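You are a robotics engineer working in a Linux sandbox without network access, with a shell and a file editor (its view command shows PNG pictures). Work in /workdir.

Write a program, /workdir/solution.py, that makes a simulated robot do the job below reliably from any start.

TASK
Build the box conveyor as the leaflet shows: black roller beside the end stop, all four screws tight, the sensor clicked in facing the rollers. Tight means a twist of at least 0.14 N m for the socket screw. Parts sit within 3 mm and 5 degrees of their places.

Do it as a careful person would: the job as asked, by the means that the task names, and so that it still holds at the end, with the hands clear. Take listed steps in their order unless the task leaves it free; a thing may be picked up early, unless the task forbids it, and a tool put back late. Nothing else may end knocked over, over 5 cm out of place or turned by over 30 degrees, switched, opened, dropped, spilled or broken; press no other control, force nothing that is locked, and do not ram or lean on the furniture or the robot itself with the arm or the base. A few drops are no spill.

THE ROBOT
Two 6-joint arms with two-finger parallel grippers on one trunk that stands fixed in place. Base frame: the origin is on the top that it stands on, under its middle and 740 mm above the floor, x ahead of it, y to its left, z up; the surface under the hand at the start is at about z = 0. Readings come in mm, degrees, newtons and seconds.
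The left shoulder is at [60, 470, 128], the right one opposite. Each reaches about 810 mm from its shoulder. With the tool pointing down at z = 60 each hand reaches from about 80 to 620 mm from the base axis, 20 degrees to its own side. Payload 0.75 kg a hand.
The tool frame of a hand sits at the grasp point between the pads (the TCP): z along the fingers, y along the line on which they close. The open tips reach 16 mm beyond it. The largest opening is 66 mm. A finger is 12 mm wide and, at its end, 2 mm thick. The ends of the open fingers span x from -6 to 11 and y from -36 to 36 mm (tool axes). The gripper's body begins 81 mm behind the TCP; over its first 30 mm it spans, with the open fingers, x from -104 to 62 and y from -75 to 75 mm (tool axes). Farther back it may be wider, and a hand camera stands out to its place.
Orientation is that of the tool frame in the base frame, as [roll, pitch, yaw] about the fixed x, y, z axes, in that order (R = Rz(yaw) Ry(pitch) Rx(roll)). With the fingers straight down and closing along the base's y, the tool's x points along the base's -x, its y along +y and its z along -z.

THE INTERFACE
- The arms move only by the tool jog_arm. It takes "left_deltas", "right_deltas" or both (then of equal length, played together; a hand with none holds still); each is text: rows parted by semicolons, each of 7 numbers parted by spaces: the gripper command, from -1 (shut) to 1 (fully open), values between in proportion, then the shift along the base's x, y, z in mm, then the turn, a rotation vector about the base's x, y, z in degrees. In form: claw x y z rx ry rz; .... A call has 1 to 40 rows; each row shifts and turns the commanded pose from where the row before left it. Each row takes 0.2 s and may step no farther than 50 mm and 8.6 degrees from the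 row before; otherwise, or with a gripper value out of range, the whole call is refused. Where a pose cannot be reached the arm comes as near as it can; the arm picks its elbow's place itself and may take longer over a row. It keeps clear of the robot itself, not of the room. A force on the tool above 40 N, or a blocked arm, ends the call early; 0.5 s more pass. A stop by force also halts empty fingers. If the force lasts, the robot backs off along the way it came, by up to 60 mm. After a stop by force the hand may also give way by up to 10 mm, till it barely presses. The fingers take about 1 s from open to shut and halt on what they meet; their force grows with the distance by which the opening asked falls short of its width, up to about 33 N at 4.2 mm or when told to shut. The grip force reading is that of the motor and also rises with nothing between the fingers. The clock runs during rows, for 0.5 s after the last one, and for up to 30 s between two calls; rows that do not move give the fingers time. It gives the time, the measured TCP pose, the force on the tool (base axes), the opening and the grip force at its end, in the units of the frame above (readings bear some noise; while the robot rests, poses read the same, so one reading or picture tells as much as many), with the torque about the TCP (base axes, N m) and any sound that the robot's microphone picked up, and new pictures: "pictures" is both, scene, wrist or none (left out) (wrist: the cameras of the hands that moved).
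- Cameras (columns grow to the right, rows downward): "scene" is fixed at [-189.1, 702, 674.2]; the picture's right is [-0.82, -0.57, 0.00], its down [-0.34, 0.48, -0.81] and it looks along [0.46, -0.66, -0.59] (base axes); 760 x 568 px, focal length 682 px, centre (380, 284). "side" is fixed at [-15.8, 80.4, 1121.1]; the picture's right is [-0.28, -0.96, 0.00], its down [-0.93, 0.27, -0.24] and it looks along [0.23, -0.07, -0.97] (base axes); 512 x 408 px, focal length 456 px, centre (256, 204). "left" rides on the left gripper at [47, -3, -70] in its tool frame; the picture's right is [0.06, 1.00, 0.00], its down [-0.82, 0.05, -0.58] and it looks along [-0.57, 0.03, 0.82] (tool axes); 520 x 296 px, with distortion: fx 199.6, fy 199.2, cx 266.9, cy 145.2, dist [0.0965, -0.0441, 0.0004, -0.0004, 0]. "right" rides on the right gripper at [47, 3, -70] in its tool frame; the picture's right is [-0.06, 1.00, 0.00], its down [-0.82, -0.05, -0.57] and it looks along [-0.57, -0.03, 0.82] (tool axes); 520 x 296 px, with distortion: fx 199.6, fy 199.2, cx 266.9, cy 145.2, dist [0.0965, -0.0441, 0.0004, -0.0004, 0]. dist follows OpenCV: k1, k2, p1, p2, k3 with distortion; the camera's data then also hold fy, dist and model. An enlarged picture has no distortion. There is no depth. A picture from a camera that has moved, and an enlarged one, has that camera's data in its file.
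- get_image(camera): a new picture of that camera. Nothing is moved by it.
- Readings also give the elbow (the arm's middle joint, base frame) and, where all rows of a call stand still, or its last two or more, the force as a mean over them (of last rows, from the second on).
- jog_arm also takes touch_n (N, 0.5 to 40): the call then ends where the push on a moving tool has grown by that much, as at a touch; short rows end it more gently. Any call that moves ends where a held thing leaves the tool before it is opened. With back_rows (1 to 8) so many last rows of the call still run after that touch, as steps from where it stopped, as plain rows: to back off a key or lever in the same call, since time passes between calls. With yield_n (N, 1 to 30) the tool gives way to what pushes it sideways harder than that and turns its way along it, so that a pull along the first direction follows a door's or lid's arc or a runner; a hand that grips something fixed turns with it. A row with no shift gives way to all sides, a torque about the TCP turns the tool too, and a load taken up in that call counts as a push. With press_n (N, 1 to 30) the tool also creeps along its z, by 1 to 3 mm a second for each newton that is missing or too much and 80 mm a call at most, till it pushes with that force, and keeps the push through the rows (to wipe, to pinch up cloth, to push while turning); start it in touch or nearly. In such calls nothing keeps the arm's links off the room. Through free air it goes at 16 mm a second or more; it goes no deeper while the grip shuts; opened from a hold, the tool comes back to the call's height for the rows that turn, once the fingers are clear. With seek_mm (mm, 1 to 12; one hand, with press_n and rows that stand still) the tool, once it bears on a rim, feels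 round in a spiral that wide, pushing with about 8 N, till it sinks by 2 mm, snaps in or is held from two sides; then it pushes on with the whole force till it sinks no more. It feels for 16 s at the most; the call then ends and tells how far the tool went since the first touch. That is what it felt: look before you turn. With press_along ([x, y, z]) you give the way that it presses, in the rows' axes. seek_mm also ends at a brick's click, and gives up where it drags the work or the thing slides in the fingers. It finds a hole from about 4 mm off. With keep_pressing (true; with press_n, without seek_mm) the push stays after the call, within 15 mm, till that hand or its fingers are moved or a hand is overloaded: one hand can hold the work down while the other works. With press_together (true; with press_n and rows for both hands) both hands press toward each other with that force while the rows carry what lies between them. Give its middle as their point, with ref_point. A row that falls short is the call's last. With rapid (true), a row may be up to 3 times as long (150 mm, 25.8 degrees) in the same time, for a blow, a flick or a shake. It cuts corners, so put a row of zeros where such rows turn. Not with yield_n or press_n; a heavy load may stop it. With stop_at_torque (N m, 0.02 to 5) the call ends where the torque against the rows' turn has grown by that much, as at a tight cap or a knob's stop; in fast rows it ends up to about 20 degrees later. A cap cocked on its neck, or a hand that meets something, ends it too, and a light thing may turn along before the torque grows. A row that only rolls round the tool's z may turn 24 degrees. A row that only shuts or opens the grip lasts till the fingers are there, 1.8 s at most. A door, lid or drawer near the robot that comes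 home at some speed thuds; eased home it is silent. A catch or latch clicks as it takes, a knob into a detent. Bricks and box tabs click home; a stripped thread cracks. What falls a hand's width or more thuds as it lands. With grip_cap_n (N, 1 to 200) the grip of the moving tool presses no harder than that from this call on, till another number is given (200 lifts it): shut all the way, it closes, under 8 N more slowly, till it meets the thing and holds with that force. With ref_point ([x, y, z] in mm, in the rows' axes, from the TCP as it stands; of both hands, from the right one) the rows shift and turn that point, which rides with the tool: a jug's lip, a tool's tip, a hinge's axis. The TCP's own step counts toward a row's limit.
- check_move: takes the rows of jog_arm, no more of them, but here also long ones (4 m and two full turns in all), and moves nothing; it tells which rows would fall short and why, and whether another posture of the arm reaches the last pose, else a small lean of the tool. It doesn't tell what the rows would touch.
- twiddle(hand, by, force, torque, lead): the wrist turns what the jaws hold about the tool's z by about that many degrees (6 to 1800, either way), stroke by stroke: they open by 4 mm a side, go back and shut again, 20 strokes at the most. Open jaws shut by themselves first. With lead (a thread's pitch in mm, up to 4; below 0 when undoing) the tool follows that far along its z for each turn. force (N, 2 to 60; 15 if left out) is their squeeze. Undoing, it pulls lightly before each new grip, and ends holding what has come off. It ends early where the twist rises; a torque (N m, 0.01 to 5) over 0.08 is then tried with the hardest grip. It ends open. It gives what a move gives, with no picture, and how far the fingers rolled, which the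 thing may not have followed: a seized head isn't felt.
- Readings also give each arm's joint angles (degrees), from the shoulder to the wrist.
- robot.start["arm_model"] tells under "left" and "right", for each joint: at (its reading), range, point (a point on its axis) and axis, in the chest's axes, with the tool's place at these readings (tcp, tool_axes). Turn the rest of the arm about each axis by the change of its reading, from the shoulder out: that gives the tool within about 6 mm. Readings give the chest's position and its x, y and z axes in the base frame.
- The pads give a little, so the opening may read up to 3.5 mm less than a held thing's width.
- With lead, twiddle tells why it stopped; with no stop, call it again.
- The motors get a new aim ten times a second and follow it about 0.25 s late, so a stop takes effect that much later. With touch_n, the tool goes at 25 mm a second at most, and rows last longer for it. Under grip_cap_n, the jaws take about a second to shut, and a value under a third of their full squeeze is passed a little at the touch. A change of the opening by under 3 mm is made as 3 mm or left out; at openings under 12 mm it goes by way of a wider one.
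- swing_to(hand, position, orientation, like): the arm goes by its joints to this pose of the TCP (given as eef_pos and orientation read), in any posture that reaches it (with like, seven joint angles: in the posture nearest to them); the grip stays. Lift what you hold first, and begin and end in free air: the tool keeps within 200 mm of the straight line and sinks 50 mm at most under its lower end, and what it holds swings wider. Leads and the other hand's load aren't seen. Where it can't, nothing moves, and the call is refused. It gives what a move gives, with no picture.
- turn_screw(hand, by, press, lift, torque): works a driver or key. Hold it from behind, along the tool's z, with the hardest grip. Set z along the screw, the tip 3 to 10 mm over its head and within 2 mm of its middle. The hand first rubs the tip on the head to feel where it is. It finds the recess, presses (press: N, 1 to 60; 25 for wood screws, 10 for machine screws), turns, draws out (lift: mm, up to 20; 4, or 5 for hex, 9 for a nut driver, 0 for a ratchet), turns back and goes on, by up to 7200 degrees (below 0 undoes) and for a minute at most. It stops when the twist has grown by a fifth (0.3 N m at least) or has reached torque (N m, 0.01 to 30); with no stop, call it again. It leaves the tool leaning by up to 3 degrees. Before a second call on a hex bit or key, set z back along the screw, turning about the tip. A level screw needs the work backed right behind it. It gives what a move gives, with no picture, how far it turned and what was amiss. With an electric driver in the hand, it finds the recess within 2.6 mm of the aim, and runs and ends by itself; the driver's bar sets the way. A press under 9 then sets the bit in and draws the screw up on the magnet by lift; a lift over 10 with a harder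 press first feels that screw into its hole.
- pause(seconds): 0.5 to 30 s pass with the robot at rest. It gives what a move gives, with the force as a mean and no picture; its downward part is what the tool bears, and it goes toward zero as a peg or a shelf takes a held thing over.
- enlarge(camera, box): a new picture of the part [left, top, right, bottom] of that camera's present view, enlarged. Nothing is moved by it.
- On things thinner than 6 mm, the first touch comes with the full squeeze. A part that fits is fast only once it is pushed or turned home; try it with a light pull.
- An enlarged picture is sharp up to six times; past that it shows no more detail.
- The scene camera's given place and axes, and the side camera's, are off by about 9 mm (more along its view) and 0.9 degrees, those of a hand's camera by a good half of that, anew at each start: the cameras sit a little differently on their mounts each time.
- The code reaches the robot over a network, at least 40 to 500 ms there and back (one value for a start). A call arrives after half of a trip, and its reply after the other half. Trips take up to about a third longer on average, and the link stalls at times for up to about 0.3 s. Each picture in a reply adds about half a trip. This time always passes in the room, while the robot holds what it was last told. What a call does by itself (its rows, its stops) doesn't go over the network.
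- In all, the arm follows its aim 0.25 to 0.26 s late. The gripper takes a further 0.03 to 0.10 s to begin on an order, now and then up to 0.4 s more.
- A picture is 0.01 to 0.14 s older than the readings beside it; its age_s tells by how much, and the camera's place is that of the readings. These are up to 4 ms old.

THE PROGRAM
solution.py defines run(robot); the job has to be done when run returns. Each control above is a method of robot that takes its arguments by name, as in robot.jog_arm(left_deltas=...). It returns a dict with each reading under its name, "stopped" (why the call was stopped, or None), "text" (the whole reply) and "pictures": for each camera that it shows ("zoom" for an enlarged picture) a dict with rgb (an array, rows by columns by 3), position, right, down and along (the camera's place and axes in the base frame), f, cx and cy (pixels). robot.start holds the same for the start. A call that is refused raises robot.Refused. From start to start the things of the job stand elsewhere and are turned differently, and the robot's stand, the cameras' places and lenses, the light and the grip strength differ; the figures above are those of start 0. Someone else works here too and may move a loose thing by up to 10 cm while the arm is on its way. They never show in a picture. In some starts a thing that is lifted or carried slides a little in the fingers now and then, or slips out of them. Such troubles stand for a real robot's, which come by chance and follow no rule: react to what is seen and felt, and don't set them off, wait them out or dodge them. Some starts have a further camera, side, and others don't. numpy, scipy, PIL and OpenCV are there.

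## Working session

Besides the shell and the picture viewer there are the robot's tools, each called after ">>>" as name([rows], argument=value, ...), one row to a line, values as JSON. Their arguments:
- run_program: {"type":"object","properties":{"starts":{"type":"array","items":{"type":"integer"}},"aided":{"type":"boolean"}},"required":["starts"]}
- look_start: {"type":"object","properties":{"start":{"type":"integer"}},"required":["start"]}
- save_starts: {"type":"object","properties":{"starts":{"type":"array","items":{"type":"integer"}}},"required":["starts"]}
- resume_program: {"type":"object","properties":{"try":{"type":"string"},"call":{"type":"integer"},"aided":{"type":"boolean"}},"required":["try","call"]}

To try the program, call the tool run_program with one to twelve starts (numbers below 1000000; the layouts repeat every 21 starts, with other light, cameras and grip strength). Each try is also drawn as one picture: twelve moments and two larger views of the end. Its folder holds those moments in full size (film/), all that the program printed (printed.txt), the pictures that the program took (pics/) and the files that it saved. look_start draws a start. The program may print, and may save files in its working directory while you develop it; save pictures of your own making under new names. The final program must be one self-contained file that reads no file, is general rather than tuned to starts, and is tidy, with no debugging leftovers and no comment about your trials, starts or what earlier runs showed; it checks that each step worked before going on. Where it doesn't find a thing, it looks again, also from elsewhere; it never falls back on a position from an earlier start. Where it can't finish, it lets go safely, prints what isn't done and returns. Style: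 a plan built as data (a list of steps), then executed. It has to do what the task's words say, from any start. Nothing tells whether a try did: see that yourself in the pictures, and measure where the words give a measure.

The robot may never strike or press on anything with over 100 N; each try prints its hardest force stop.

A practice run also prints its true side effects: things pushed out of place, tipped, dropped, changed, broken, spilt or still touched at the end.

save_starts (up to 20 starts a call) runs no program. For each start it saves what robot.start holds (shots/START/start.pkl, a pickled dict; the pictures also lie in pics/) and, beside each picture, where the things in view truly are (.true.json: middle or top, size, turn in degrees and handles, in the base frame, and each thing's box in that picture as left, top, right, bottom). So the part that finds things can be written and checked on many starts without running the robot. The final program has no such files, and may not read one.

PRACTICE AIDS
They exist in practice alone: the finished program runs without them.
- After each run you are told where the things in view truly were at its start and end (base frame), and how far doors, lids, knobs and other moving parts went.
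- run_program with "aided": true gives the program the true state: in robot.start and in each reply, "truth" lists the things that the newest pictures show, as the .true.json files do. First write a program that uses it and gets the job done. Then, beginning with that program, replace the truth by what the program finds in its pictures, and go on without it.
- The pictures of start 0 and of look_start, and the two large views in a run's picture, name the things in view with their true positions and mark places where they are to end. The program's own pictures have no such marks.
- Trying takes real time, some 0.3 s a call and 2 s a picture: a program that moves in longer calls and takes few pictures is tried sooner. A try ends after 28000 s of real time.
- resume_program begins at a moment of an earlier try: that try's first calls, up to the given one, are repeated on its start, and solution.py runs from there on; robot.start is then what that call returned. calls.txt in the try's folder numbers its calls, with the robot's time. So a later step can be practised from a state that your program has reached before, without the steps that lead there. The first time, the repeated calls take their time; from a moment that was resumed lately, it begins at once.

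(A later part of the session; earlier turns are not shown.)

View /workdir/o.png

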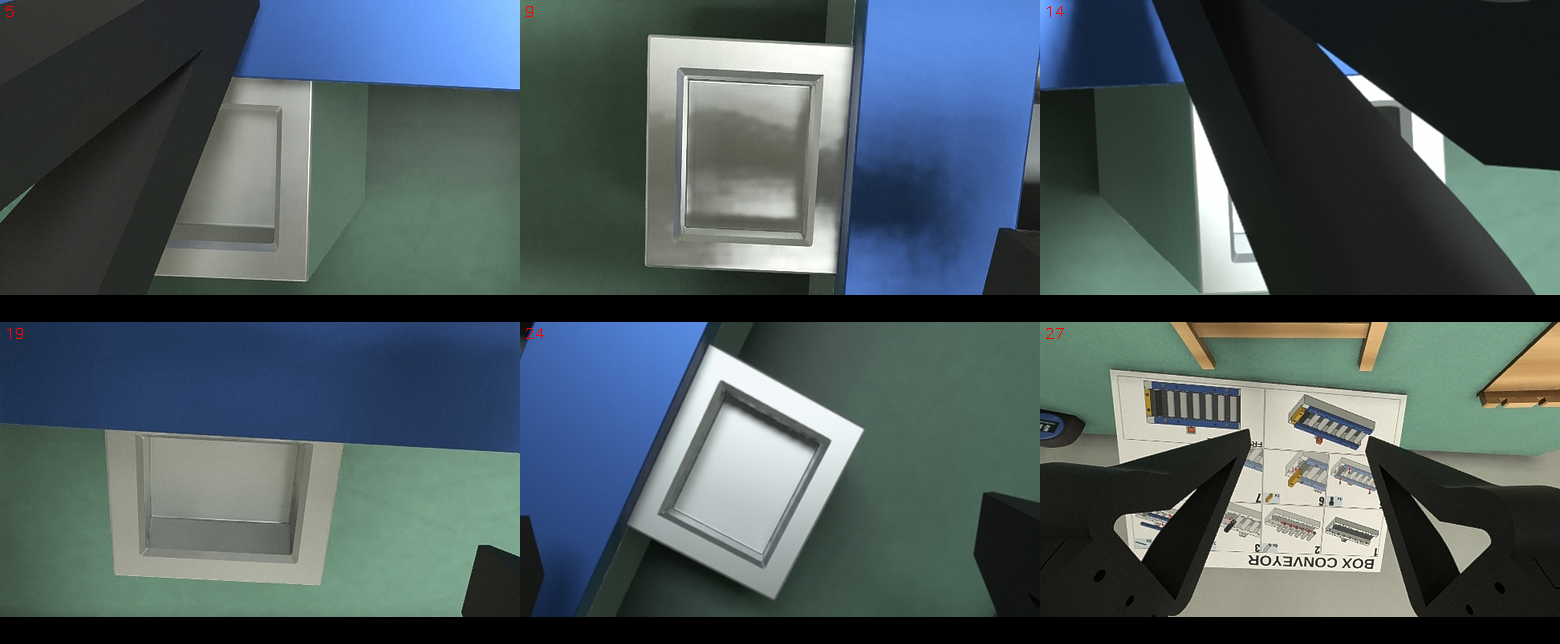

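```bash
cd /workdir && wc -l src/*.py head.py && cat head.py && cat src/k_job.py
```

```text
   80 src/a_geom.py
  121 src/b_shape.py
  211 src/c_view.py
   72 src/d_links.py
   89 src/e_belief.py
  169 src/f_parts.py
   98 src/g_eye.py
  156 src/h_arm.py
  246 src/i_world.py
  182 src/j_plan.py
  436 src/k_job.py
   12 head.py
 1872 total
"""Builds the box conveyor: finds the parts with the hand cameras, then works through PLAN and checks every step."""
from itertools import product

import cv2
import numpy as np
from scipy.linalg import block_diag
from scipy.spatial.transform import Rotation

RAD = np.pi / 180
X, Y, Z = np.eye(3)


# ---------------------------------------------------------------- the job

# Places for looking, given for the left hand: x, y, z, yaw and pitch.
SURVEY = [(330, 130, 235, 0, 0), (370, 130, 215, 70, -10), (350, 130, 215, -80, 10), (200, 130, 215, -80, 0), (220, 130, 215, 0, 20),
          (200, 150, 215, 80, 0), (300, 400, 215, 80, 0), (300, 400, 215, 0, 20), (300, 400, 215, -80, 0), (390, 400, 215, 0, 0)]
PARKING = (300, 410, 225, 0, 0)
FINGER_BOX = (150, 70, 400, 200)
IN_HAND_COVER = spread(3, 0.5, 2, 1.0, 4, 1.0)
SLIP_COVER = spread(4, 0.6, 4, 1.5, 9, 1.5)
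PADS = np.array(list(product((-2, 2, 6), [0], (4, 8, 12, 15))), float)
TIGHT = 0.14


def station(arm, x, y, z, yaw, pitch):
    return shift(x, arm.sign * y, z) @ down(arm.sign * yaw, pitch)


class Job:
    def __init__(self, robot):
        self.robot, belief = robot, Belief()
        self.arms = [Arm(robot, side, belief) for side in ("left", "right")]
        self.world = World(belief, self.arms)
        self.planner = Planner(self.world, self.arms)
        self.last_seen, self.lost = np.array([300.0, 0.0, 0.0]), False

    # ---- moving and looking

    def travel(self, arm, goal):
        for other in self.arms:
            if other is not arm:
                self.park(other)
        arm.follow(self.planner.route(arm, goal))

    def park(self, arm):
        goal = station(arm, *PARKING)
        if np.linalg.norm(gap_to(arm.tool, goal)[:3]) > 40:
            arm.follow(self.planner.route(arm, goal))

    def pictures(self, arm, *focus):
        """A wide view, and a close one of each set of points."""
        views = [arm.eye.view(arm.picture(), arm.gap)]
        for points in focus:
            pixels = np.clip(views[0].project(points), 0, views[0].size)
            half = np.maximum(np.ptp(pixels, axis=0) / 2 + 14, (52, 36))
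            middle = np.clip((pixels.min(0) + pixels.max(0)) / 2 + (5, -2), half, views[0].size - half)
            if half[0] < 170 and half[1] < 140:
                views.append(arm.eye.view(arm.picture(np.r_[middle - half, middle + half]), arm.gap))
        return views

    def survey(self):
        """Calibrates both hands on the frame and finds all things."""
        world, views = self.world, []
        for arm in self.arms:
            arm.open(WIDEST)
            pictures = []
            for place in SURVEY:
                self.travel(arm, station(arm, *place))
                pictures += [arm.picture()] if pictures else [arm.picture(FINGER_BOX), arm.picture()]
            arm.eye.tune(pictures[:5], arm.gap)
            own = [arm.eye.view(picture, arm.gap) for picture in pictures[1:]]
            if not any(world.find_frame([own[k] for k in order]) for order in ((2, 0, 4), (4, 3, 0), (3, 2, 1))):
                raise Trouble("the frame is not in sight")
            for k in (4, 3, 0, 1, 5, 7, 8, 9, 6):
                world.observe([own[k]], world.frame)
            views += own
        world.find_room([view.eye.correct(view) for view in views])
        world.find_all(views)
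        for kind in PARTS:
            if world.missing(kind):
                self.hunt(kind)

    def hunt(self, kind):
        """Looks for missing parts from other places, first from near where something was last seen."""
        world, views, self.lost = self.world, [], False
        for arm in sorted(self.arms, key=lambda a: -a.sign * self.last_seen[1]):
            arm.open(WIDEST)
            goals = [moved(station(arm, *place), self.planner.chance.uniform(-1, 1, 6) * (20, 20, 0, 0, 0, 8)) for place in SURVEY]
            for goal in sorted(goals, key=lambda T: np.linalg.norm(T[:2, 3] - self.last_seen[:2])):
                self.travel(arm, goal)
                views += self.pictures(arm)
                world.tie(views[-1])
                if len(views) > 1:
                    world.search(views, kind, 0.77 if len(views) < 6 else 0.72)
                if not world.missing(kind):
                    return
        world.search(views, kind, 0.64)

    def lose(self, thing):
        self.last_seen, self.lost = thing.T[:3, 3], True
        self.world.refuted.append(self.last_seen)
        self.world.remove(thing)
        raise Trouble(f"the {thing.kind.name} is not where it was")

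    def look_at(self, arm, thing):
        """Pictures of a thing from where the hand is; they also renew the frame's pose if they show it."""
        views, frame = self.pictures(arm, np.vstack([corners for _, corners in thing.solids()])), self.world.frame
        if sighted(views[0], apply(raised(frame.T, WALL_TOP), frame.kind.spine), []).mean() > 0.3:
            self.world.observe(views[:1], frame)
        return views

    def approach(self, thing):
        """Brings a hand to where it has a good view of a thing, from another side each time; gives that arm."""
        solids, blockers, options = self.world.solids(), self.world.blockers([thing]), []
        for arm, yaw, pitch in product(self.arms, range(-180, 180, 15), (-25, 0, 25)):
            T = shift(*thing.T[:3, 3]) @ down(yaw, pitch) @ shift(z=-65 - thing.kind.radius)
            covered = hidden((T @ arm.eye.mount)[:3, 3], apply(thing.T, thing.kind.spine), blockers).mean()
            cost = strain(arm, T) + 100 / max(room_for(arm, T[None], WIDEST, solids)[0], 0.1) + 20 * covered
            options.append((cost + abs(pitch) / 10 + self.planner.chance.uniform(0, 8), arm, T))
        _, arm, T = min(options, key=lambda option: option[0])
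        arm.open(WIDEST)
        self.travel(arm, T)
        return arm

    def sight(self, arm, thing):
        """Measures a loose thing from close by."""
        if not self.world.confirm(self.look_at(arm, thing), thing):
            self.lose(thing)

    def check_grip(self, arm):
        """Notices when the part has left the fingers."""
        if arm.part and not -5.5 < arm.gap - arm.hold.width < 4:
            name, self.last_seen, self.lost, arm.part = arm.part.name, arm.tool[:3, 3], True, None
            raise Trouble(f"the {name} is not in the fingers")

    def measure(self, arm, *focus):
        """Measures how the part sits in the fingers, allowing for a slip, and where the frame is."""
        self.check_grip(arm)
        kind, to_part, taken = arm.part, adjoint(arm.hold.T @ shift(z=12)), arm.tool @ inv(arm.taken)
        views, blockers = self.pictures(arm, *focus), self.world.blockers()
        fit = refine(kind, views, taken, to_part @ IN_HAND_COVER @ to_part.T, blockers, arm.load())
        if fit.share < (0.6 if kind in ROLLERS else 0.72):
            slips = [taken @ twist(to_part @ (x, 0, z, 0, pitch, 0)) for x, z, pitch in product((0, -8, 8), (0, 5), (0, -15, 15))]
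            slipped = max((refine(kind, views, T, to_part @ SLIP_COVER @ to_part.T, blockers) for T in slips), key=lambda f: f.score)
            pinched = clearances(apply(arm.tool, PADS)[None], 0.0, kind.shape.placed(slipped.T)).min() < 0
            if slipped.good and pinched and slipped.score > fit.score + 0.08 * fit.count:
                fit, arm.taken = slipped, inv(slipped.T) @ arm.tool
        CUR['hand'] = '%.2f/%d' % (fit.share, fit.count)
        if fit.good:
            arm.hold = Hold(inv(fit.T) @ arm.tool, arm.hold.width, arm.hold.opening, 0.0)
        return self.world.observe(views, self.world.frame, blockers=kind.shape.placed(arm.load())).good and fit.good

    # ---- picking and laying down

    def pick(self, move):
        """Takes a thing up, unless it turns out to lie elsewhere than was planned for."""
        arm, thing = move.arm, move.thing
        planned = move.tool()
        arm.open(move.hold.opening)
        self.travel(arm, planned @ shift(z=-BACK_OFF))
        for distance in (BACK_OFF / 2, 8):
            self.sight(arm, thing)
            change = gap_to(planned, move.tool())
            if np.linalg.norm(change[:3]) > 7 or np.linalg.norm(change[3:]) > 9:
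                return
            arm.slide(move.tool() @ shift(z=-distance))
        arm.settle(move.tool() @ shift(z=-8), 1.2, 2)
        arm.slide(move.tool())
        arm.settle(move.tool(), 1.2, 1)
        thing.misses += 1
        arm.open(0)
        if not -5.5 < arm.gap - move.hold.width < 4:
            arm.open(move.hold.opening)
            arm.slide(arm.tool @ shift(z=-BACK_OFF))
            raise Trouble(f"the fingers missed the {thing.kind.name}")
        slip = untwist(inv(move.tool()) @ arm.tool) * (1, 0, 1, 0, 1, 0)
        arm.part, arm.hold = thing.kind, Hold(move.hold.T @ twist(slip), move.hold.width, move.hold.opening, 0.0)
        arm.taken, arm.spot, arm.misses = arm.hold.T, move.spot, 0
        self.world.remove(thing)
        arm.slide(raised(arm.tool, BACK_OFF), pace=10)
        self.check_grip(arm)

    def fetch(self, things, goal, aside=False):
        """Takes up one of the things; if none seems to offer a hold, has a closer look at them."""
        move = self.planner.first_move(things, goal, aside)
        if move.arm:
            return self.pick(move)
        for thing in things:
            self.sight(self.approach(thing), thing)
        raise Trouble(f"no hand can get hold of the {things[0].kind.name}")

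    def let_go(self, arm):
        """Opens the fingers and backs off; gives the thing that was held."""
        thing = self.world.add(arm.part, arm.load())
        arm.part = None
        arm.open(arm.hold.opening)
        arm.slide(arm.tool @ shift(z=-BACK_OFF / 2))
        arm.slide(arm.tool @ shift(z=-BACK_OFF / 2))
        return thing

    def landing(self, arm, T):
        """How the held part is best turned to come down at T, or None if it cannot."""
        costs, turns = rate(arm, arm.part, [arm.hold], T, self.world.solids())
        return turns[0] if np.isfinite(costs[0]) else None

    def lay_down(self, arm, goal):
        """Lays the part on a free spot of the table from which it can be taken to the goal."""
        kind, solids = arm.part, self.world.solids()
        self.measure(arm, apply(arm.load(), kind.spine))
        if arm.spot is None or self.landing(arm, arm.spot) is None:
            finals = self.planner.finals(kind, goal, solids)
            arm.spot = self.planner.relay(arm, kind, [arm.hold], np.zeros(1), finals, solids)[2]
        if arm.spot is None:
            hanging = pose(axes=(down(0) @ inv(arm.hold.T))[:3, :3])
            arm.spot = self.planner.relay(arm, kind, [arm.hold], np.zeros(1), finals, solids, [raised(hanging, -kind.lowest(hanging))])[2]
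        if arm.spot is None:
            raise Trouble(f"there is no free spot for the {kind.name}")
        spot = arm.spot @ self.landing(arm, arm.spot)
        spot = raised(spot, -kind.lowest(spot))
        self.travel(arm, raised(spot, BACK_OFF) @ arm.hold.T)
        self.measure(arm, apply(arm.load(), kind.spine))
        arm.slide(raised(spot, 8) @ arm.hold.T)
        arm.slide(raised(spot, -3) @ arm.hold.T, pace=4, free=False)
        self.sight(arm, self.let_go(arm))

    # ---- fitting parts

    def accept(self, arm, thing, seat):
        """Looks whether a thing is home in its seat, and if so counts it to the frame."""
        home = self.world.is_home(self.look_at(arm, thing), thing, seat)
        if home:
            self.world.build_in(thing, seat)
        return home

    def insert(self, arm, step, turned):
        """Brings the held part into its seat; tells whether it is there when the hand has let go."""
        kind, world = arm.part, self.world

        def aim(height, x=0.0, y=0.0):
            return raised(world.frame.T @ shift(x, y) @ step.seat, height) @ turned @ arm.hold.T

        def height():
            return (arm.load()[:3, 3] - (world.frame.T @ step.seat)[:3, 3])[2]

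        def measure():
            return self.measure(arm, *[apply(world.frame.T @ step.seat, ends) for ends in kind.ends])

        arm.misses += 1
        self.travel(arm, aim(kind.above + 22))
        measure()
        arm.slide(aim(kind.above + 4))
        measure()
        arm.settle(aim(kind.above + 3), 0.8, 2)
        arm.slide(aim(kind.entry + 2), pace=6, free=False)
        probe, inside = kind.entry - 7, kind.entry - 4
        arm.slide(aim(probe), pace=4, free=False)
        for radius in (2.0, 3.5):
            if height() > inside:
                circle = [aim(probe, radius * np.cos(a), radius * np.sin(a)) for a in np.radians(np.arange(0, 406, 45))]
                arm.follow([arm.joints_for(T) for T in circle + [aim(probe)]], free=False)
        if height() < inside:
            arm.slide(aim(-4), pace=4, free=False)
            measure()
            if height() < kind.play:
                return self.accept(arm, self.let_go(arm), step.seat)
        arm.slide(aim(kind.above + 10))
        return False

    def seat(self, step):
        """One move towards seating a part; tells whether it is seated."""
        kind, world = step.kind, self.world
        goal, arm = world.frame.T @ step.seat, next((arm for arm in self.arms if arm.part), None)
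        if arm:
            turned = self.landing(arm, goal) if arm.spot is None and arm.misses < 4 else None
            return self.lay_down(arm, goal) if turned is None else self.insert(arm, step, turned)
        if world.missing(kind) and (self.lost or not world.of(kind)):
            self.hunt(kind)
        if not world.of(kind):
            raise Trouble(f"no {kind.name} is in sight")
        astray = [thing for thing in world.of(kind) if np.linalg.norm(thing.T[:3, 3] - goal[:3, 3]) < 30]
        for thing in astray[:1]:
            for _ in range(2):
                arm = self.approach(thing)
                if self.accept(arm, thing, step.seat):
                    return True
            self.sight(arm, thing)
        return self.fetch(astray or world.of(kind), goal)

    def reach_down(self, place, opening, yaws, pitches=(0,), roll=None):
        """Brings the handier arm over a place on the frame; gives it, and its pose with the fingers' ends there."""
        options, solids = [], self.world.solids([self.world.frame])
        for arm, yaw, pitch in product(self.arms, yaws, pitches):
            T = shift(*place[:3, 3]) @ down(yaw, pitch) @ shift(z=-16)
            tools = np.array([self.world.frame.T @ raised(T, dz) for dz in (0, 25)])
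            cost = strain(arm, tools).mean() + 30 / max(room_for(arm, tools, opening, solids).min(), 0.1) + abs(pitch) / 4
            options.append((cost + (0 if roll is None else abs(arm.links.joints(tools[0])[5] - roll) / 10), arm, T))
        _, arm, T = min(options, key=lambda option: option[0])
        arm.open(opening)
        self.travel(arm, raised(self.world.frame.T @ T, 25))
        return arm, T

    def gauge(self, arm, kind, seat, slack):
        """How high a part that has been set in stands over its seat."""
        frame, centre = self.world.frame, seat @ shift(z=slack / 2)
        views = self.pictures(arm, np.vstack([c for _, c in kind.shape.placed(frame.T @ centre)]))
        self.world.observe(views, frame)
        cover, blockers = spread(0.7, 0.7, slack / 2, 2, 2, 0.01), self.world.blockers()
        fits = [refine(kind, views, frame.T @ centre, cover, blockers, frame.T @ seat @ shift(z=z)) for z in np.linspace(0, slack, 4)]
        fit = max(fits, key=lambda f: f.score)
        if not fit.good:
            raise Trouble(f"the {kind.name} cannot be made out in its place")
        return (inv(frame.T @ seat) @ fit.T)[2, 3]

    def tighten(self, step):
        """Turns a screw in with the fingers; tells whether its head is down and has taken more than the twist asked."""
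        frame = self.world.frame
        arm, T = self.reach_down(step.seat @ shift(z=6), 21, range(-180, 180, 10), roll=-145)
        self.gauge(arm, SCREW, step.seat, 8)
        arm.settle(raised(frame.T @ T, 12), 0.7, 3)
        arm.slide(raised(frame.T @ T, -3), pace=4, free=False)
        rail, sinking = arm.reading[2, 3], 1.0
        arm.slide(raised(arm.tool, 16))

        def stroke(height, turns, pace, enough=np.inf):
            """Turns the head with the fingers' ends so high over the rail; gives the highest twists felt without rubbing on it."""
            nonlocal sinking
            goal = frame.T @ T @ shift(-1.0 if pace > 5 else -2.5)
            goal = raised(goal, rail + height + sinking - arm.calibration.reading_for(goal)[2, 3])
            arm.settle(raised(goal, 6), 0.7, 3)
            arm.slide(goal, pace=4, free=False)
            arm.relax()
            arm.open(0)
            if abs(arm.gap - 11.7) > 2:
                raise Trouble("the fingers missed the screw's head")
            sinking += 0.6 * (rail + height - arm.reading[2, 3])
            twists, z0 = [], arm.reading[2, 3]
            while len(twists) < len(turns) and sum(felt > enough for felt in twists) < 2:
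                twists.append(arm.roll(turns[len(twists)], pace))
            free = arm.reading[2, 3] > rail + 0.3
            note('  stroke', height, 'z', z0 - rail, arm.reading[2, 3] - rail, fmt(twists, 2))
            arm.open(21)
            arm.slide(raised(arm.tool, 14))
            arm.roll(-sum(turns[:len(twists)]))
            return np.sort(twists)[-3:].mean() * free

        proofs, seated = 0, False
        for _ in range(16):
            out = self.gauge(arm, SCREW, step.seat, 8)
            if out > 1.3:
                stroke(out + 1.0, [145] * 2, 20)
            elif proofs == 2:
                return True
            elif seated:
                felt = stroke(1.4, [8] * 9, 3)
                proofs, seated = proofs + (felt > TIGHT + 0.02), felt > 0.1
            else:
                seated = stroke(2.0, [24] * 12, 12, TIGHT) > 0.11
        return False

    def press(self, step):
        """Grips a part that stands in its socket and pushes it straight down till it clicks home."""
        frame = self.world.frame
        arm, T = self.reach_down(step.seat @ shift(z=6), 36, (90, -90), (0, 4, -4, 8, -8, 14, -14, 20, -20))
        T = T @ shift(-2.0)
        out = self.gauge(arm, step.kind, raised(step.seat, -6), 10)
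        arm.settle(raised(frame.T @ T, 8), 0.7, 3)
        arm.slide(frame.T @ T, pace=4)
        arm.relax()
        arm.open(0)
        for force in (5, 8, 12, 16, 20, 25, 30):
            reply = arm.jog(np.zeros((6, 6)), press_n=force)
            note(force, fmt(arm.reading[:3, 3]), fmt(reply[arm.side + "_orientation"]), fmt(reply[arm.side + "_ft_force"]), near(step.kind, arm.tool), [l for l in reply["text"].split("\n") if not l.startswith(("left", "right", "chest"))])
            if reply["stopped"]:
                break
        arm.drive.restart(arm.q)
        arm.open(36)
        arm.slide(raised(frame.T @ T, 25))
        return self.gauge(arm, step.kind, raised(step.seat, -6), 10) < 100

    def clear_frame(self, step):
        """One move towards taking out what lies in the frame; tells whether it is empty."""
        frame, arm = self.world.frame.T, next((arm for arm in self.arms if arm.part), None)
        goals = {each.kind: frame @ each.seat for each in PLAN if each.kind}
        if arm:
            return self.lay_down(arm, goals[arm.part])
        for thing in self.world.things:
            points = apply(inv(frame) @ thing.T, thing.kind.spine)
            if thing.kind in goals and ((np.abs(points[:, 0] - 10) < 180) & (np.abs(points[:, 1]) < 70)).any():
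                return self.fetch([thing], goals[thing.kind], aside=True)
        return True

    def find_things(self, step):
        self.survey()
        return True

    def rest(self, step):
        for arm in self.arms:
            self.park(arm)
        return True

    def recover(self):
        """After trouble: finds out what the hands still hold, and gets them clear."""
        for arm in self.arms:
            if arm.part:
                arm.open(0)
                if not -5.5 < arm.gap - arm.hold.width < 4:
                    self.last_seen, self.lost, arm.part = arm.tool[:3, 3], True, None
                    arm.open(arm.hold.opening)
            elif arm.opening == 0:
                arm.open(26)
            if arm.tool[2, 3] < 110:
                arm.slide(arm.links.drawn_in(raised(arm.tool, 30), 0))

    def do(self, step):
        """Works at a step till it is done, or till it has been tried too often."""
        troubled = False
        for _ in range(20):
            try:
                if troubled:
                    troubled = self.recover()
                if step.action(self, step):
                    return True
            except (Trouble, self.robot.Refused) as trouble:
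                print(f"{step.name}: {trouble}")
                troubled = True
        return False


class Step:
    def __init__(self, name, action, kind=None, seat=None):
        self.name, self.action, self.kind, self.seat = name, action, kind, seat


HOLES = [shift(x, y) for y in (RAIL_LINE, -RAIL_LINE) for x in (SCREW_AT, -SCREW_AT)]
PLAN = [
    Step("find the parts", Job.find_things),
    Step("clear the frame", Job.clear_frame),
    *[Step(f"seat steel roller {k + 1}", Job.seat, STEEL_ROLLER, shift(x, 0, 40) @ turn(z=90)) for k, x in enumerate(SLOTS[-2::-1])],
    Step("seat the black roller", Job.seat, BLACK_ROLLER, shift(SLOTS[-1], 0, 40) @ turn(z=90)),
    *[Step(f"seat rail {k + 1}", Job.seat, RAIL, shift(0, y, WALL_TOP + 7)) for k, y in enumerate((RAIL_LINE, -RAIL_LINE))],
    *[step for k, hole in enumerate(HOLES) for step in (Step(f"set screw {k + 1}", Job.seat, SCREW, raised(hole, WALL_TOP + 13)),
                                                        Step(f"tighten screw {k + 1}", Job.tighten, SCREW, raised(hole, WALL_TOP + 8)))],
    Step("seat the end stop", Job.seat, END_STOP, shift(END_WALL, 0, END_WALL_TOP + 16) @ turn(z=90)),
    Step("set the sensor", Job.seat, SENSOR, shift(*SOCKET, 67)),
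    Step("click the sensor in", Job.press, SENSOR, shift(*SOCKET, 67)),
    Step("take the hands away", Job.rest),
]
```

```bash
cd /workdir && cat src/f_parts.py src/h_arm.py src/a_geom.py
```

```text
# ---------------------------------------------------------------- the kit
# The frame's x runs towards the end stop, its y towards the sensor socket; its origin lies between the four screws.

WALL_TOP, END_WALL_TOP, SOCKET_TOP, FLOOR = 50.0, 39.8, 55.8, 5.8
SLOTS = np.arange(-150.0, 151.0, 50.0)
RAIL_LINE, SCREW_AT, PIN_AT = 68.9, 125.0, 75.0
SOCKET, END_WALL = (25.0, 98.0), 190.1
ALONG_X = turn(y=90)


def frame_wall(shape, side):
    """One of the two long walls: notches for the axles, pins and screw holes for a rail."""
    inner, back, outer = side * np.array([53.9, 61.85, 82.05])
    first, last, top, low, bevel = -177.8, 199.9, WALL_TOP, WALL_TOP - 14, WALL_TOP - 2
    shape.box((first, last), (inner, outer), (0, low), weight=0).box((first, last), (back, outer), (0, top), weight=0)
    shape.edge((first, outer, top), (last, outer, top), Z, side * Y)
    shape.edge((first, outer, 0), (last, outer, 0), -Z, side * Y, weight=0.2)
    shape.edge((first, inner, FLOOR), (180.2, inner, FLOOR), Z, -side * Y, weight=0.2)
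    shape.edge((first, inner, FLOOR), (first, inner, top), -X, -side * Y, weight=0.5)
    for x, normal in ((first, -X), (last, X)):
        shape.edge((x, outer, top), (x, inner, top), Z, normal)
        shape.edge((x, outer, 0), (x, outer, top), normal, side * Y, weight=0.5)
    for a, b in zip(np.r_[first, SLOTS + 6.2], np.r_[SLOTS - 6.2, last]):
        shape.box((a, b), (inner, back), (0, top), weight=0)
        shape.box((max(a - 1.8, first), min(b + 1.8, last)), (inner, back), (0, bevel), weight=0)
        shape.edge((a, inner, top), (b, inner, top), Z, -side * Y)
    for x in SLOTS:
        for k in (1, -1):
            slope = unit((-k, 0, 1))
            shape.edge((x + k * 6.2, inner, top), (x + k * 6.2, back, top), Z, slope)
            shape.edge((x + k * 4.4, inner, bevel), (x + k * 4.4, back, bevel), slope, -k * X)
            shape.edge((x + k * 4.4, inner, bevel), (x + k * 4.4, inner, low), -side * Y, -k * X)
        shape.edge((x - 4.4, inner, low), (x + 4.4, inner, low), Z, -side * Y)
        shape.edge((x - 6.2, back, top), (x + 6.2, back, top), Z, -side * Y)
    for k in (1, -1):
        shape.ring((k * SCREW_AT, side * RAIL_LINE, top), 4.2).ring((k * SCREW_AT, side * 30, 7.5), 4, weight=0.5)
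        shape.cylinder(2.85, top, top + 8.3, 12, T=shift(k * PIN_AT, side * RAIL_LINE), creases=False)


def frame_shape():
    shape = Shape(0.05)
    for side in (1, -1):
        frame_wall(shape, side)
        shape.cylinder(3.75, END_WALL_TOP, END_WALL_TOP + 17, 12, T=shift(END_WALL, side * 30), creases=False)
        x = END_WALL + side * 9.85
        shape.edge((x, -53.9, END_WALL_TOP), (x, 53.9, END_WALL_TOP), Z, side * X)
    shape.box((180.25, 199.9), (-53.9, 53.9), (0, END_WALL_TOP), weight=0).box((-177.8, 199.9), (-54, 54), (0, FLOOR), weight=0)
    shape.edge((-177.8, -53.9, FLOOR), (-177.8, 53.9, FLOOR), Z, -X, weight=0.5)
    shape.box((-18, 18), (-15.9, 15.9), (WALL_TOP - 14, SOCKET_TOP), T=shift(*SOCKET))
    mouth = np.c_[np.add(rectangle((-12.4, 12.4), (-10.9, 10.9)), SOCKET), np.full(4, SOCKET_TOP)]
    for a, b in zip(mouth, np.roll(mouth, -1, 0)):
        shape.edge(a, b, Z, Z)
    return shape


def frame_kind():
    bulk = Shape().box((-178, 200), (54, 82), (0, WALL_TOP)).box((-178, 200), (-54, -82), (0, WALL_TOP))
    bulk.box((180, 200), (-54, 54), (0, END_WALL_TOP)).box((-178, 200), (-54, 54), (0, FLOOR))
    bulk.box((-18, 18), (-16, 16), (WALL_TOP - 14, SOCKET_TOP), T=shift(*SOCKET))
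    for k, side in product((1, -1), (1, -1)):
        bulk.box((-3, 3), (-3, 3), (0, WALL_TOP + 8.5), T=shift(k * PIN_AT, side * RAIL_LINE))
    bulk.box((-4, 4), (-34, 34), (0, END_WALL_TOP + 17), T=shift(END_WALL))
    return Kind("frame", frame_shape(), "plain", [], (40, 40, 0.2, 0.05, 0.05, 10), bulk=bulk)


def finger_shape(gap):
    shape = Shape()
    for side in (1, -1):
        base, root, tip = (side * (gap / 2 + np.array(ys)) for ys in ((3.5, 25), (3.4, 18.6), (0.35, 2.0)))
        shape.prism(rectangle((-16, 18.1), root), -31, 16, upper=rectangle((-2.6, 7.5), tip), creases=False)
        shape.prism(rectangle((-27, 29), base), -48, -31, upper=rectangle((-18, 20), root), weight=0)
        shape.box((-27, 29), base, (-80, -48), weight=0)
    return shape


def roller_shape(fuzz):
    shape = Shape(fuzz).cylinder(13.9, -51.6, 51.6, T=ALONG_X, creases=False)
    return shape.cylinder(3.8, 51, 61, 12, T=ALONG_X, weight=2).cylinder(3.8, -61, -51, 12, T=ALONG_X, weight=2)


def bar_shape(length, width, height, holes):
    shape = Shape().box((-length / 2, length / 2), (-width / 2, width / 2), (-height / 2, height / 2), 2.5)
    for (x, radius), k, face in product(holes, (1, -1), (Z, -Z)):
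        shape.ring(k * x * X + face * height / 2, radius, face)
    return shape


def sensor_shape():
    shape = Shape().box((-12, 12), (-10, 10), (-20, 20), 1.5).cylinder(7, 10, 13, 16, T=shift(z=10) @ turn(x=90), creases=False, weight=2)
    return shape.ring((0, -13, 10), 4.5, -Y)


def rest_shape(length):
    shape, ends = Shape(), (-length / 2, length / 2)
    return shape.box(ends, (-68, 68), (0, 6)).box(ends, (54, 64.4), (6, 27), weight=0.5).box(ends, (-54, -64.4), (6, 27), weight=0.5)


class Kind:
    """A kind of thing: its shape, its colour, the poses in which it may lie and how far these may be off."""

    def __init__(self, name, shape, layer, rests, sway, count=1, bulk=None, symmetry=180):
        self.name, self.shape, self.layer, self.rests, self.count = name, shape, layer, rests, count
        self.bulk, self.cover, self.symmetry = bulk or shape, spread(*sway), symmetry
        corners = np.vstack([c for _, c in self.bulk.solids])
        low, high = corners.min(0), corners.max(0)
        self.length, along = (high - low).max(), np.eye(3)[(high - low).argmax()]
        self.radius = np.sort(high - low)[1] / 2
        self.spine = (low + high) / 2 + np.outer(np.linspace(-1, 1, 3 + int(self.length / 20)), along) * (self.length / 2 - 0.6 * self.radius)
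        self.holds, self.turns, self.skews = [], [np.eye(4)], []

    def lowest(self, T):
        return min(corners[:, 2].min() for _, corners in self.shape.placed(T))

    def flat(self, T):
        """The nearest pose in which it lies flat on the table."""
        options = []
        for rest, turned in product(self.rests, self.turns):
            axis = np.cross((T @ turned)[:3, :3] @ rest[2, :3], Z)
            if (T @ turned)[2, :3] @ rest[2, :3] > 0:
                options.append((np.linalg.norm(axis), pose(T[:3, 3], rot(axis / RAD) @ T[:3, :3])))
        level = min(options, key=lambda option: option[0], default=(0, T))[1]
        return raised(level, -self.lowest(level))

    def lookalikes(self, T):
        """The poses that have about the same footprint as this one."""
        if self.name == "sensor":
            flips = [T @ turn(y=over) @ turn(z=roll) for over in (0, 180) for roll in (0, 90, 180, 270)]
            return [T] + [self.flat(each) if abs(self.lowest(T)) < 5 else each for each in flips[1:]]
        angles = {"screw holder": (0, 180), "roller rest": (0, 90), "screw": (0, 180)}.get(self.name, (0,))
        slips = (0, 10, -10) if self.length > 130 else (0,)
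        return [pose(T[:3, 3], rot(angle * Z) @ T[:3, :3]) @ shift(slip) for angle in angles for slip in slips]


FLAT = (6, 6, 1.5, 0.4, 0.4, 3)
LEAFLET = Kind("leaflet", Shape().box((-206, 206), (0, 2), (0, 300), T=turn(x=-28)), "plain", [], (25, 15, 2, 0.5, 0.5, 4),
               bulk=Shape().prism([(0, 0), (170, 0), (170, 270), (143, 270)], -208, 208, T=pose(axes=np.c_[Y, Z, X])))
HOLDER = Kind("screw holder", Shape().box((-98, 98), (-34, 34), (0, 6)).box((-98, 53), (-18, 18), (6, 16), weight=0.5)
              .box((53, 98), (-18, 18), (6, 42), weight=0.5).cylinder(3, 42, 60, 8, T=shift(77.5), weight=0)
              .cylinder(14.3, 60, 126, 12, T=shift(77.5), creases=False, weight=0.5), "wood", [np.eye(4)], FLAT, symmetry=360)
ROLLER_RESTS = tuple(Kind("roller rest", rest_shape(length), "wood", [np.eye(4)], FLAT) for length in (188, 140))
RAIL_REST = Kind("rail rest", Shape().box((-92, 92), (-8.5, 8.5), (0, 4)).box((92, 108), (-46, 46), (0, 12))
                 .box((-108, -92), (-46, 46), (0, 12)), "wood", [np.eye(4)], FLAT)
STEEL_ROLLER = Kind("steel roller", roller_shape(1.0), "grey", [shift(z=19)], (4, 4, 2, 0.01, 3, 4), 6)
BLACK_ROLLER = Kind("black roller", roller_shape(0.25), "black", [shift(z=19)], (4, 4, 3, 0.01, 3, 4))
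RAIL = Kind("rail", bar_shape(340, 26, 14, ((PIN_AT, 3.2), (SCREW_AT, 4.5))), "blue", [shift(z=14)], (8, 6, 6, 6, 2, 3), 2)
END_STOP = Kind("end stop", bar_shape(100, 20, 32, ((30, 4.2),)), "yellow", [shift(z=16)], (6, 6, 3, 3, 3, 6))
SENSOR = Kind("sensor", sensor_shape(), "orange", [shift(z=12.5) @ turn(x=82), shift(z=20), shift(z=10) @ turn(x=-90),
                                                   shift(z=12) @ turn(y=90), shift(z=12) @ turn(y=-90), shift(z=20) @ turn(x=180)],
              (4, 4, 4, 4, 6, 5), bulk=Shape().box((-12, 12), (-13, 13), (-20, 20)))
SCREW = Kind("screw", Shape().cylinder(6.5, 6, 14, 16, creases=False).cylinder(3.85, -13.2, 6, 12, creases=False).ring(14 * Z, 3.75),
             "speck", [shift(z=5.5) @ turn(x=81), shift(z=18)], (4, 3, 3, 8, 12, 0.01), 4, symmetry=360)
LARGE = (RAIL, STEEL_ROLLER, BLACK_ROLLER, END_STOP, SENSOR, HOLDER, RAIL_REST, *ROLLER_RESTS)
ROLLERS = (STEEL_ROLLER, BLACK_ROLLER)
PARTS = (STEEL_ROLLER, BLACK_ROLLER, RAIL, SCREW, END_STOP, SENSOR)


def fitting(kind, above, entry, play, *ends):
    """How a part goes in: the heights over its seat where it is clear of the frame and where it enters,
    how far it may seem off when it is home, and the regions to look at."""
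    kind.above, kind.entry, kind.play = above, entry, play
    kind.ends = [np.array(list(product(*ranges)), float) for ranges in ends]


for roller in ROLLERS:
    fitting(roller, 24, 13.8, 5.0, ((42, 70), (-16, 16), (8, 30)), ((-42, -70), (-16, 16), (8, 30)))
fitting(RAIL, 8.5, 8.3, 3.0, ((60, 135), (-16, 16), (-7, 20)), ((-60, -135), (-16, 16), (-7, 20)))
fitting(SCREW, 14, 14, 3.5, ((-12, 12), (-12, 12), (0, 40)))
fitting(END_STOP, 17, 17, 3.0, ((20, 55), (-14, 14), (-16, 30)), ((-20, -55), (-14, 14), (-16, 30)))
fitting(SENSOR, 9, 8.8, 4.0, ((-18, 18), (-16, 16), (-5, 36)))
# ---------------------------------------------------------------- moving an arm

NO_MOVE = np.array([0.03, 0.04, 0.06, 0.1, 0.1, 0.12])
WIDEST = 66.0


class Trouble(Exception):
    """A move or a check went wrong; the step is to be tried anew."""


class Drive:
    """Keeps track of the commanded pose, and learns by how much a command must lead each joint against friction and sag."""

    FRICTION, UNDER_LOAD, SAG = (0.16, 0.35, 0.3, 0.15, 0.27, 0.2), (0, 0.87, 0.3, 0, 0, 0), (0, -1.45, -0.6, 0, -0.8, 0)
    NEARBY = 0.17

    def __init__(self, links, q):
        self.links, self.x = links, np.r_[self.FRICTION, self.UNDER_LOAD, self.SAG, np.zeros(6)]
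        self.cover = spread(*np.repeat((0.06, 0.08, 0.2, self.NEARBY, 0), 6))
        self.restart(q)

    def restart(self, q):
        """The robot has set the commanded pose by itself, somewhere near these joint angles."""
        self.aim = self.links.chain(q + self.lead(q, np.zeros(6)))[1]
        self.cover[24:] = self.cover[:, 24:] = 0
        self.cover[24:, 24:] = spread(4, 4, 8, 0.8, 0.8, 0.4)

    def terms(self, q, signs):
        levers = self.links.levers(*self.links.chain(q))[1]
        return np.hstack([np.diag(signs), np.diag(signs * np.abs(levers)), np.diag(levers), np.eye(6)])

    def lead(self, q, signs):
        return self.terms(q, signs) @ self.x

    def travel(self, degrees):
        keep = np.r_[np.ones(18), np.full(6, 0.93 * np.exp(-degrees / 40)), np.ones(6)]
        self.x *= keep[:24]
        self.cover = self.cover * np.outer(keep, keep) + np.diag(1 - keep ** 2) * self.NEARBY ** 2

    def learn(self, q, signs):
        """Takes in where the joints have come to rest after moving freely in these directions."""
        frames, tool = self.links.chain(q)
        axes = self.links.levers(frames, tool)[0]
        J = np.vstack([np.cross(axes, tool[:3, 3] - frames[:, :3, 3]).T * RAD, tool[:3, :3].T @ axes.T])
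        H = np.c_[self.terms(q, signs), -np.linalg.pinv(J, 1e-3)][signs != 0]
        miss = (self.links.joints(self.aim) - q - self.lead(q, signs))[signs != 0]
        gain = self.cover @ H.T @ np.linalg.inv(H @ self.cover @ H.T + np.diag(0.08 ** 2 + (miss / 4) ** 2))
        step, self.cover = gain @ miss, self.cover - gain @ H @ self.cover
        self.x, self.aim = self.x + step[:24], shift(*step[24:27]) @ self.aim @ turn(*step[27:])


class Arm:
    """One arm. Goals are true poses of the tool."""

    def __init__(self, robot, side, belief):
        self.robot, self.side, self.sign = robot, side, 1 if side == "left" else -1
        self.links = Links(robot.start["arm_model"][side], np.array(robot.start["chest position"]))
        self.calibration = Calibration(self.links, belief)
        self.take(robot.start)
        self.eye = Eye(self.calibration, inv(self.reading) @ camera_pose(robot.start["pictures"][side]))
        self.drive, self.opening = Drive(self.links, self.q), WIDEST
        self.part = self.hold = self.taken = self.spot = None
        self.misses = 0

    def take(self, reply):
        axes = Rotation.from_euler("xyz", reply[self.side + "_orientation"], degrees=True).as_matrix()
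        self.reading = pose(reply[self.side + "_eef_pos"], axes)
        self.q, self.gap = self.links.joints(self.reading), reply[self.side + "_finger_gap"]
        return reply

    @property
    def tool(self):
        return self.calibration.true(self.reading)

    def joints_for(self, goal):
        return self.links.joints(self.calibration.reading_for(goal))

    def picture(self, box=(0, 0, 520, 296)):
        return self.robot.enlarge(camera=self.side, box=[int(v) for v in box])["pictures"]["zoom"]

    def jog(self, steps, **options):
        claw = 2 * self.opening / WIDEST - 1
        rows = ";".join(" ".join(f"{v:.4f}" for v in (claw, *step)) for step in steps)
        return self.take(self.robot.jog_arm(**{self.side + "_deltas": rows}, pictures="none", **options))

    def play(self, steps, aim):
        reply, self.drive.aim = self.jog(steps), aim
        if reply["stopped"]:
            self.drive.restart(self.q)
            raise Trouble(f"the {self.side} arm was stopped: {reply['stopped']}")
        return reply

    def command(self, path, pace):
        """Plays commanded joint angles, cut into rows of at most pace mm."""
        rows = [self.links.joints(self.drive.aim)]
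        for q in path:
            way = gap_to(*self.links.tools(np.array([rows[-1], q])))
            turning = max(np.linalg.norm(way[3:]), np.abs(q - rows[-1]).max())
            rows += list(np.linspace(rows[-1], q, 1 + int(np.ceil(max(np.linalg.norm(way[:3]) / pace, turning / 6.5, 1))))[1:])
        poses = [self.drive.aim] + list(self.links.tools(np.array(rows[1:])))
        for first in range(0, len(poses) - 1, 40):
            reply = self.play([gap_to(a, b) for a, b in zip(poses[first:], poses[first + 1:first + 41])], poses[:first + 41][-1])
        return reply

    def follow(self, joints, pace=28.0, free=True):
        """Moves the joints through waypoints; a tool that is not free pushes by what it falls short."""
        drive, before, path = self.drive, self.q, []
        drive.travel(np.abs(joints[-1] - before).max())
        lead = self.links.joints(drive.aim) - before
        for q in joints:
            signs = np.sign(q - before) * (np.abs(q - before) > NO_MOVE)
            q = np.where(signs != 0, q, before)
            low, high = drive.lead(q, -np.ones(6)), drive.lead(q, np.ones(6))
            new = np.where(signs > 0, high, np.where(signs < 0, low, np.clip(lead, low, high)))
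            if np.abs(new - lead).max() > 0.5:
                path.append(before + lead + 0.8 * (new - lead))
            path.append(q + new)
            before, lead = q, new
        reply = self.command(path, pace)
        if free and signs.any():
            drive.learn(self.q, signs)
        return reply

    def slide(self, goal, pace=14.0, free=True):
        """Moves the tool in a straight line."""
        start = self.tool
        way = gap_to(start, goal)
        count = int(np.linalg.norm(way[:3]) / pace) + 1
        return self.follow([self.joints_for(moved(start, way * k / count)) for k in range(1, count + 1)], free=free)

    def settle(self, goal, tolerance=0.6, tries=5):
        """Corrects the tool's pose till it is near enough, and tells how far off it stays."""
        for left in range(tries, -1, -1):
            miss = gap_to(self.tool, goal)
            off = max(np.linalg.norm(miss[:3]), np.linalg.norm(miss[3:]))
            if off < tolerance or not left:
                return off
            self.slide(goal)

    def relax(self):
        """Takes the command back to where the joints push neither way."""
        self.command([self.q + self.drive.lead(self.q, np.zeros(6))], 28.0)

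    def roll(self, degrees, pace=20.0):
        """Turns the tool about its own axis, and tells the twist that it then exerts."""
        count = int(np.ceil(abs(degrees) / pace))
        reply = self.play([np.r_[0, 0, 0, self.drive.aim[:3, 2] * degrees / count]] * count, self.drive.aim @ turn(z=degrees))
        return -self.reading[:3, 2] @ reply[self.side + "_wrist_torque"]

    def open(self, opening):
        self.opening = float(np.clip(opening, 0, WIDEST))
        self.jog(np.zeros((1, 6)))

    def load(self):
        """The pose of the part in the hand."""
        return self.tool @ inv(self.hold.T)
# ---------------------------------------------------------------- poses


def rot(vector):
    """Rotation matrix of a rotation vector in degrees."""
    return cv2.Rodrigues(np.radians(np.asarray(vector, float)))[0]


def rotvec(matrix):
    return Rotation.from_matrix(matrix).as_rotvec(degrees=True)


def pose(place=(0, 0, 0), axes=None):
    T = np.eye(4)
    T[:3, 3] = place
    if axes is not None:
        T[:3, :3] = axes
    return T


def shift(x=0.0, y=0.0, z=0.0):
    return pose((x, y, z))


def turn(x=0.0, y=0.0, z=0.0):
    return pose(axes=rot((x, y, z)))


def inv(T):
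    return pose(-T[:3, :3].T @ T[:3, 3], T[:3, :3].T)


def apply(T, points):
    return np.asarray(points, float) @ T[:3, :3].T + T[:3, 3]


def unit(v):
    return np.asarray(v, float) / (np.linalg.norm(v, axis=-1, keepdims=True) + 1e-12)


def twist(d):
    """The pose of a small step: three shifts in mm, three turns in degrees."""
    return pose(d[:3], rot(d[3:]))


def untwist(T):
    return np.r_[T[:3, 3], rotvec(T[:3, :3])]


def gap_to(T, goal):
    """Shift and turn, in base axes, that take pose T to the goal."""
    return np.r_[goal[:3, 3] - T[:3, 3], rotvec(goal[:3, :3] @ T[:3, :3].T)]


def moved(T, d):
    return pose(T[:3, 3] + d[:3], rot(d[3:]) @ T[:3, :3])


def raised(T, dz):
    return shift(z=dz) @ T


def adjoint(T):
    """Carries a step given in T's own axes over to the axes that T is given in."""
    A = np.zeros((6, 6))
    A[:3, :3] = A[3:, 3:] = T[:3, :3]
    A[:3, 3:] = np.cross(T[:3, 3], T[:3, :3].T).T * RAD
    return A


def heading(v):
    return float(np.degrees(np.arctan2(v[1], v[0])))


def wrap(angle, period=360.0):
    return (angle + period / 2) % period - period / 2


def spread(*sigmas):
    return np.diag(np.square(np.asarray(sigmas, float)))
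```

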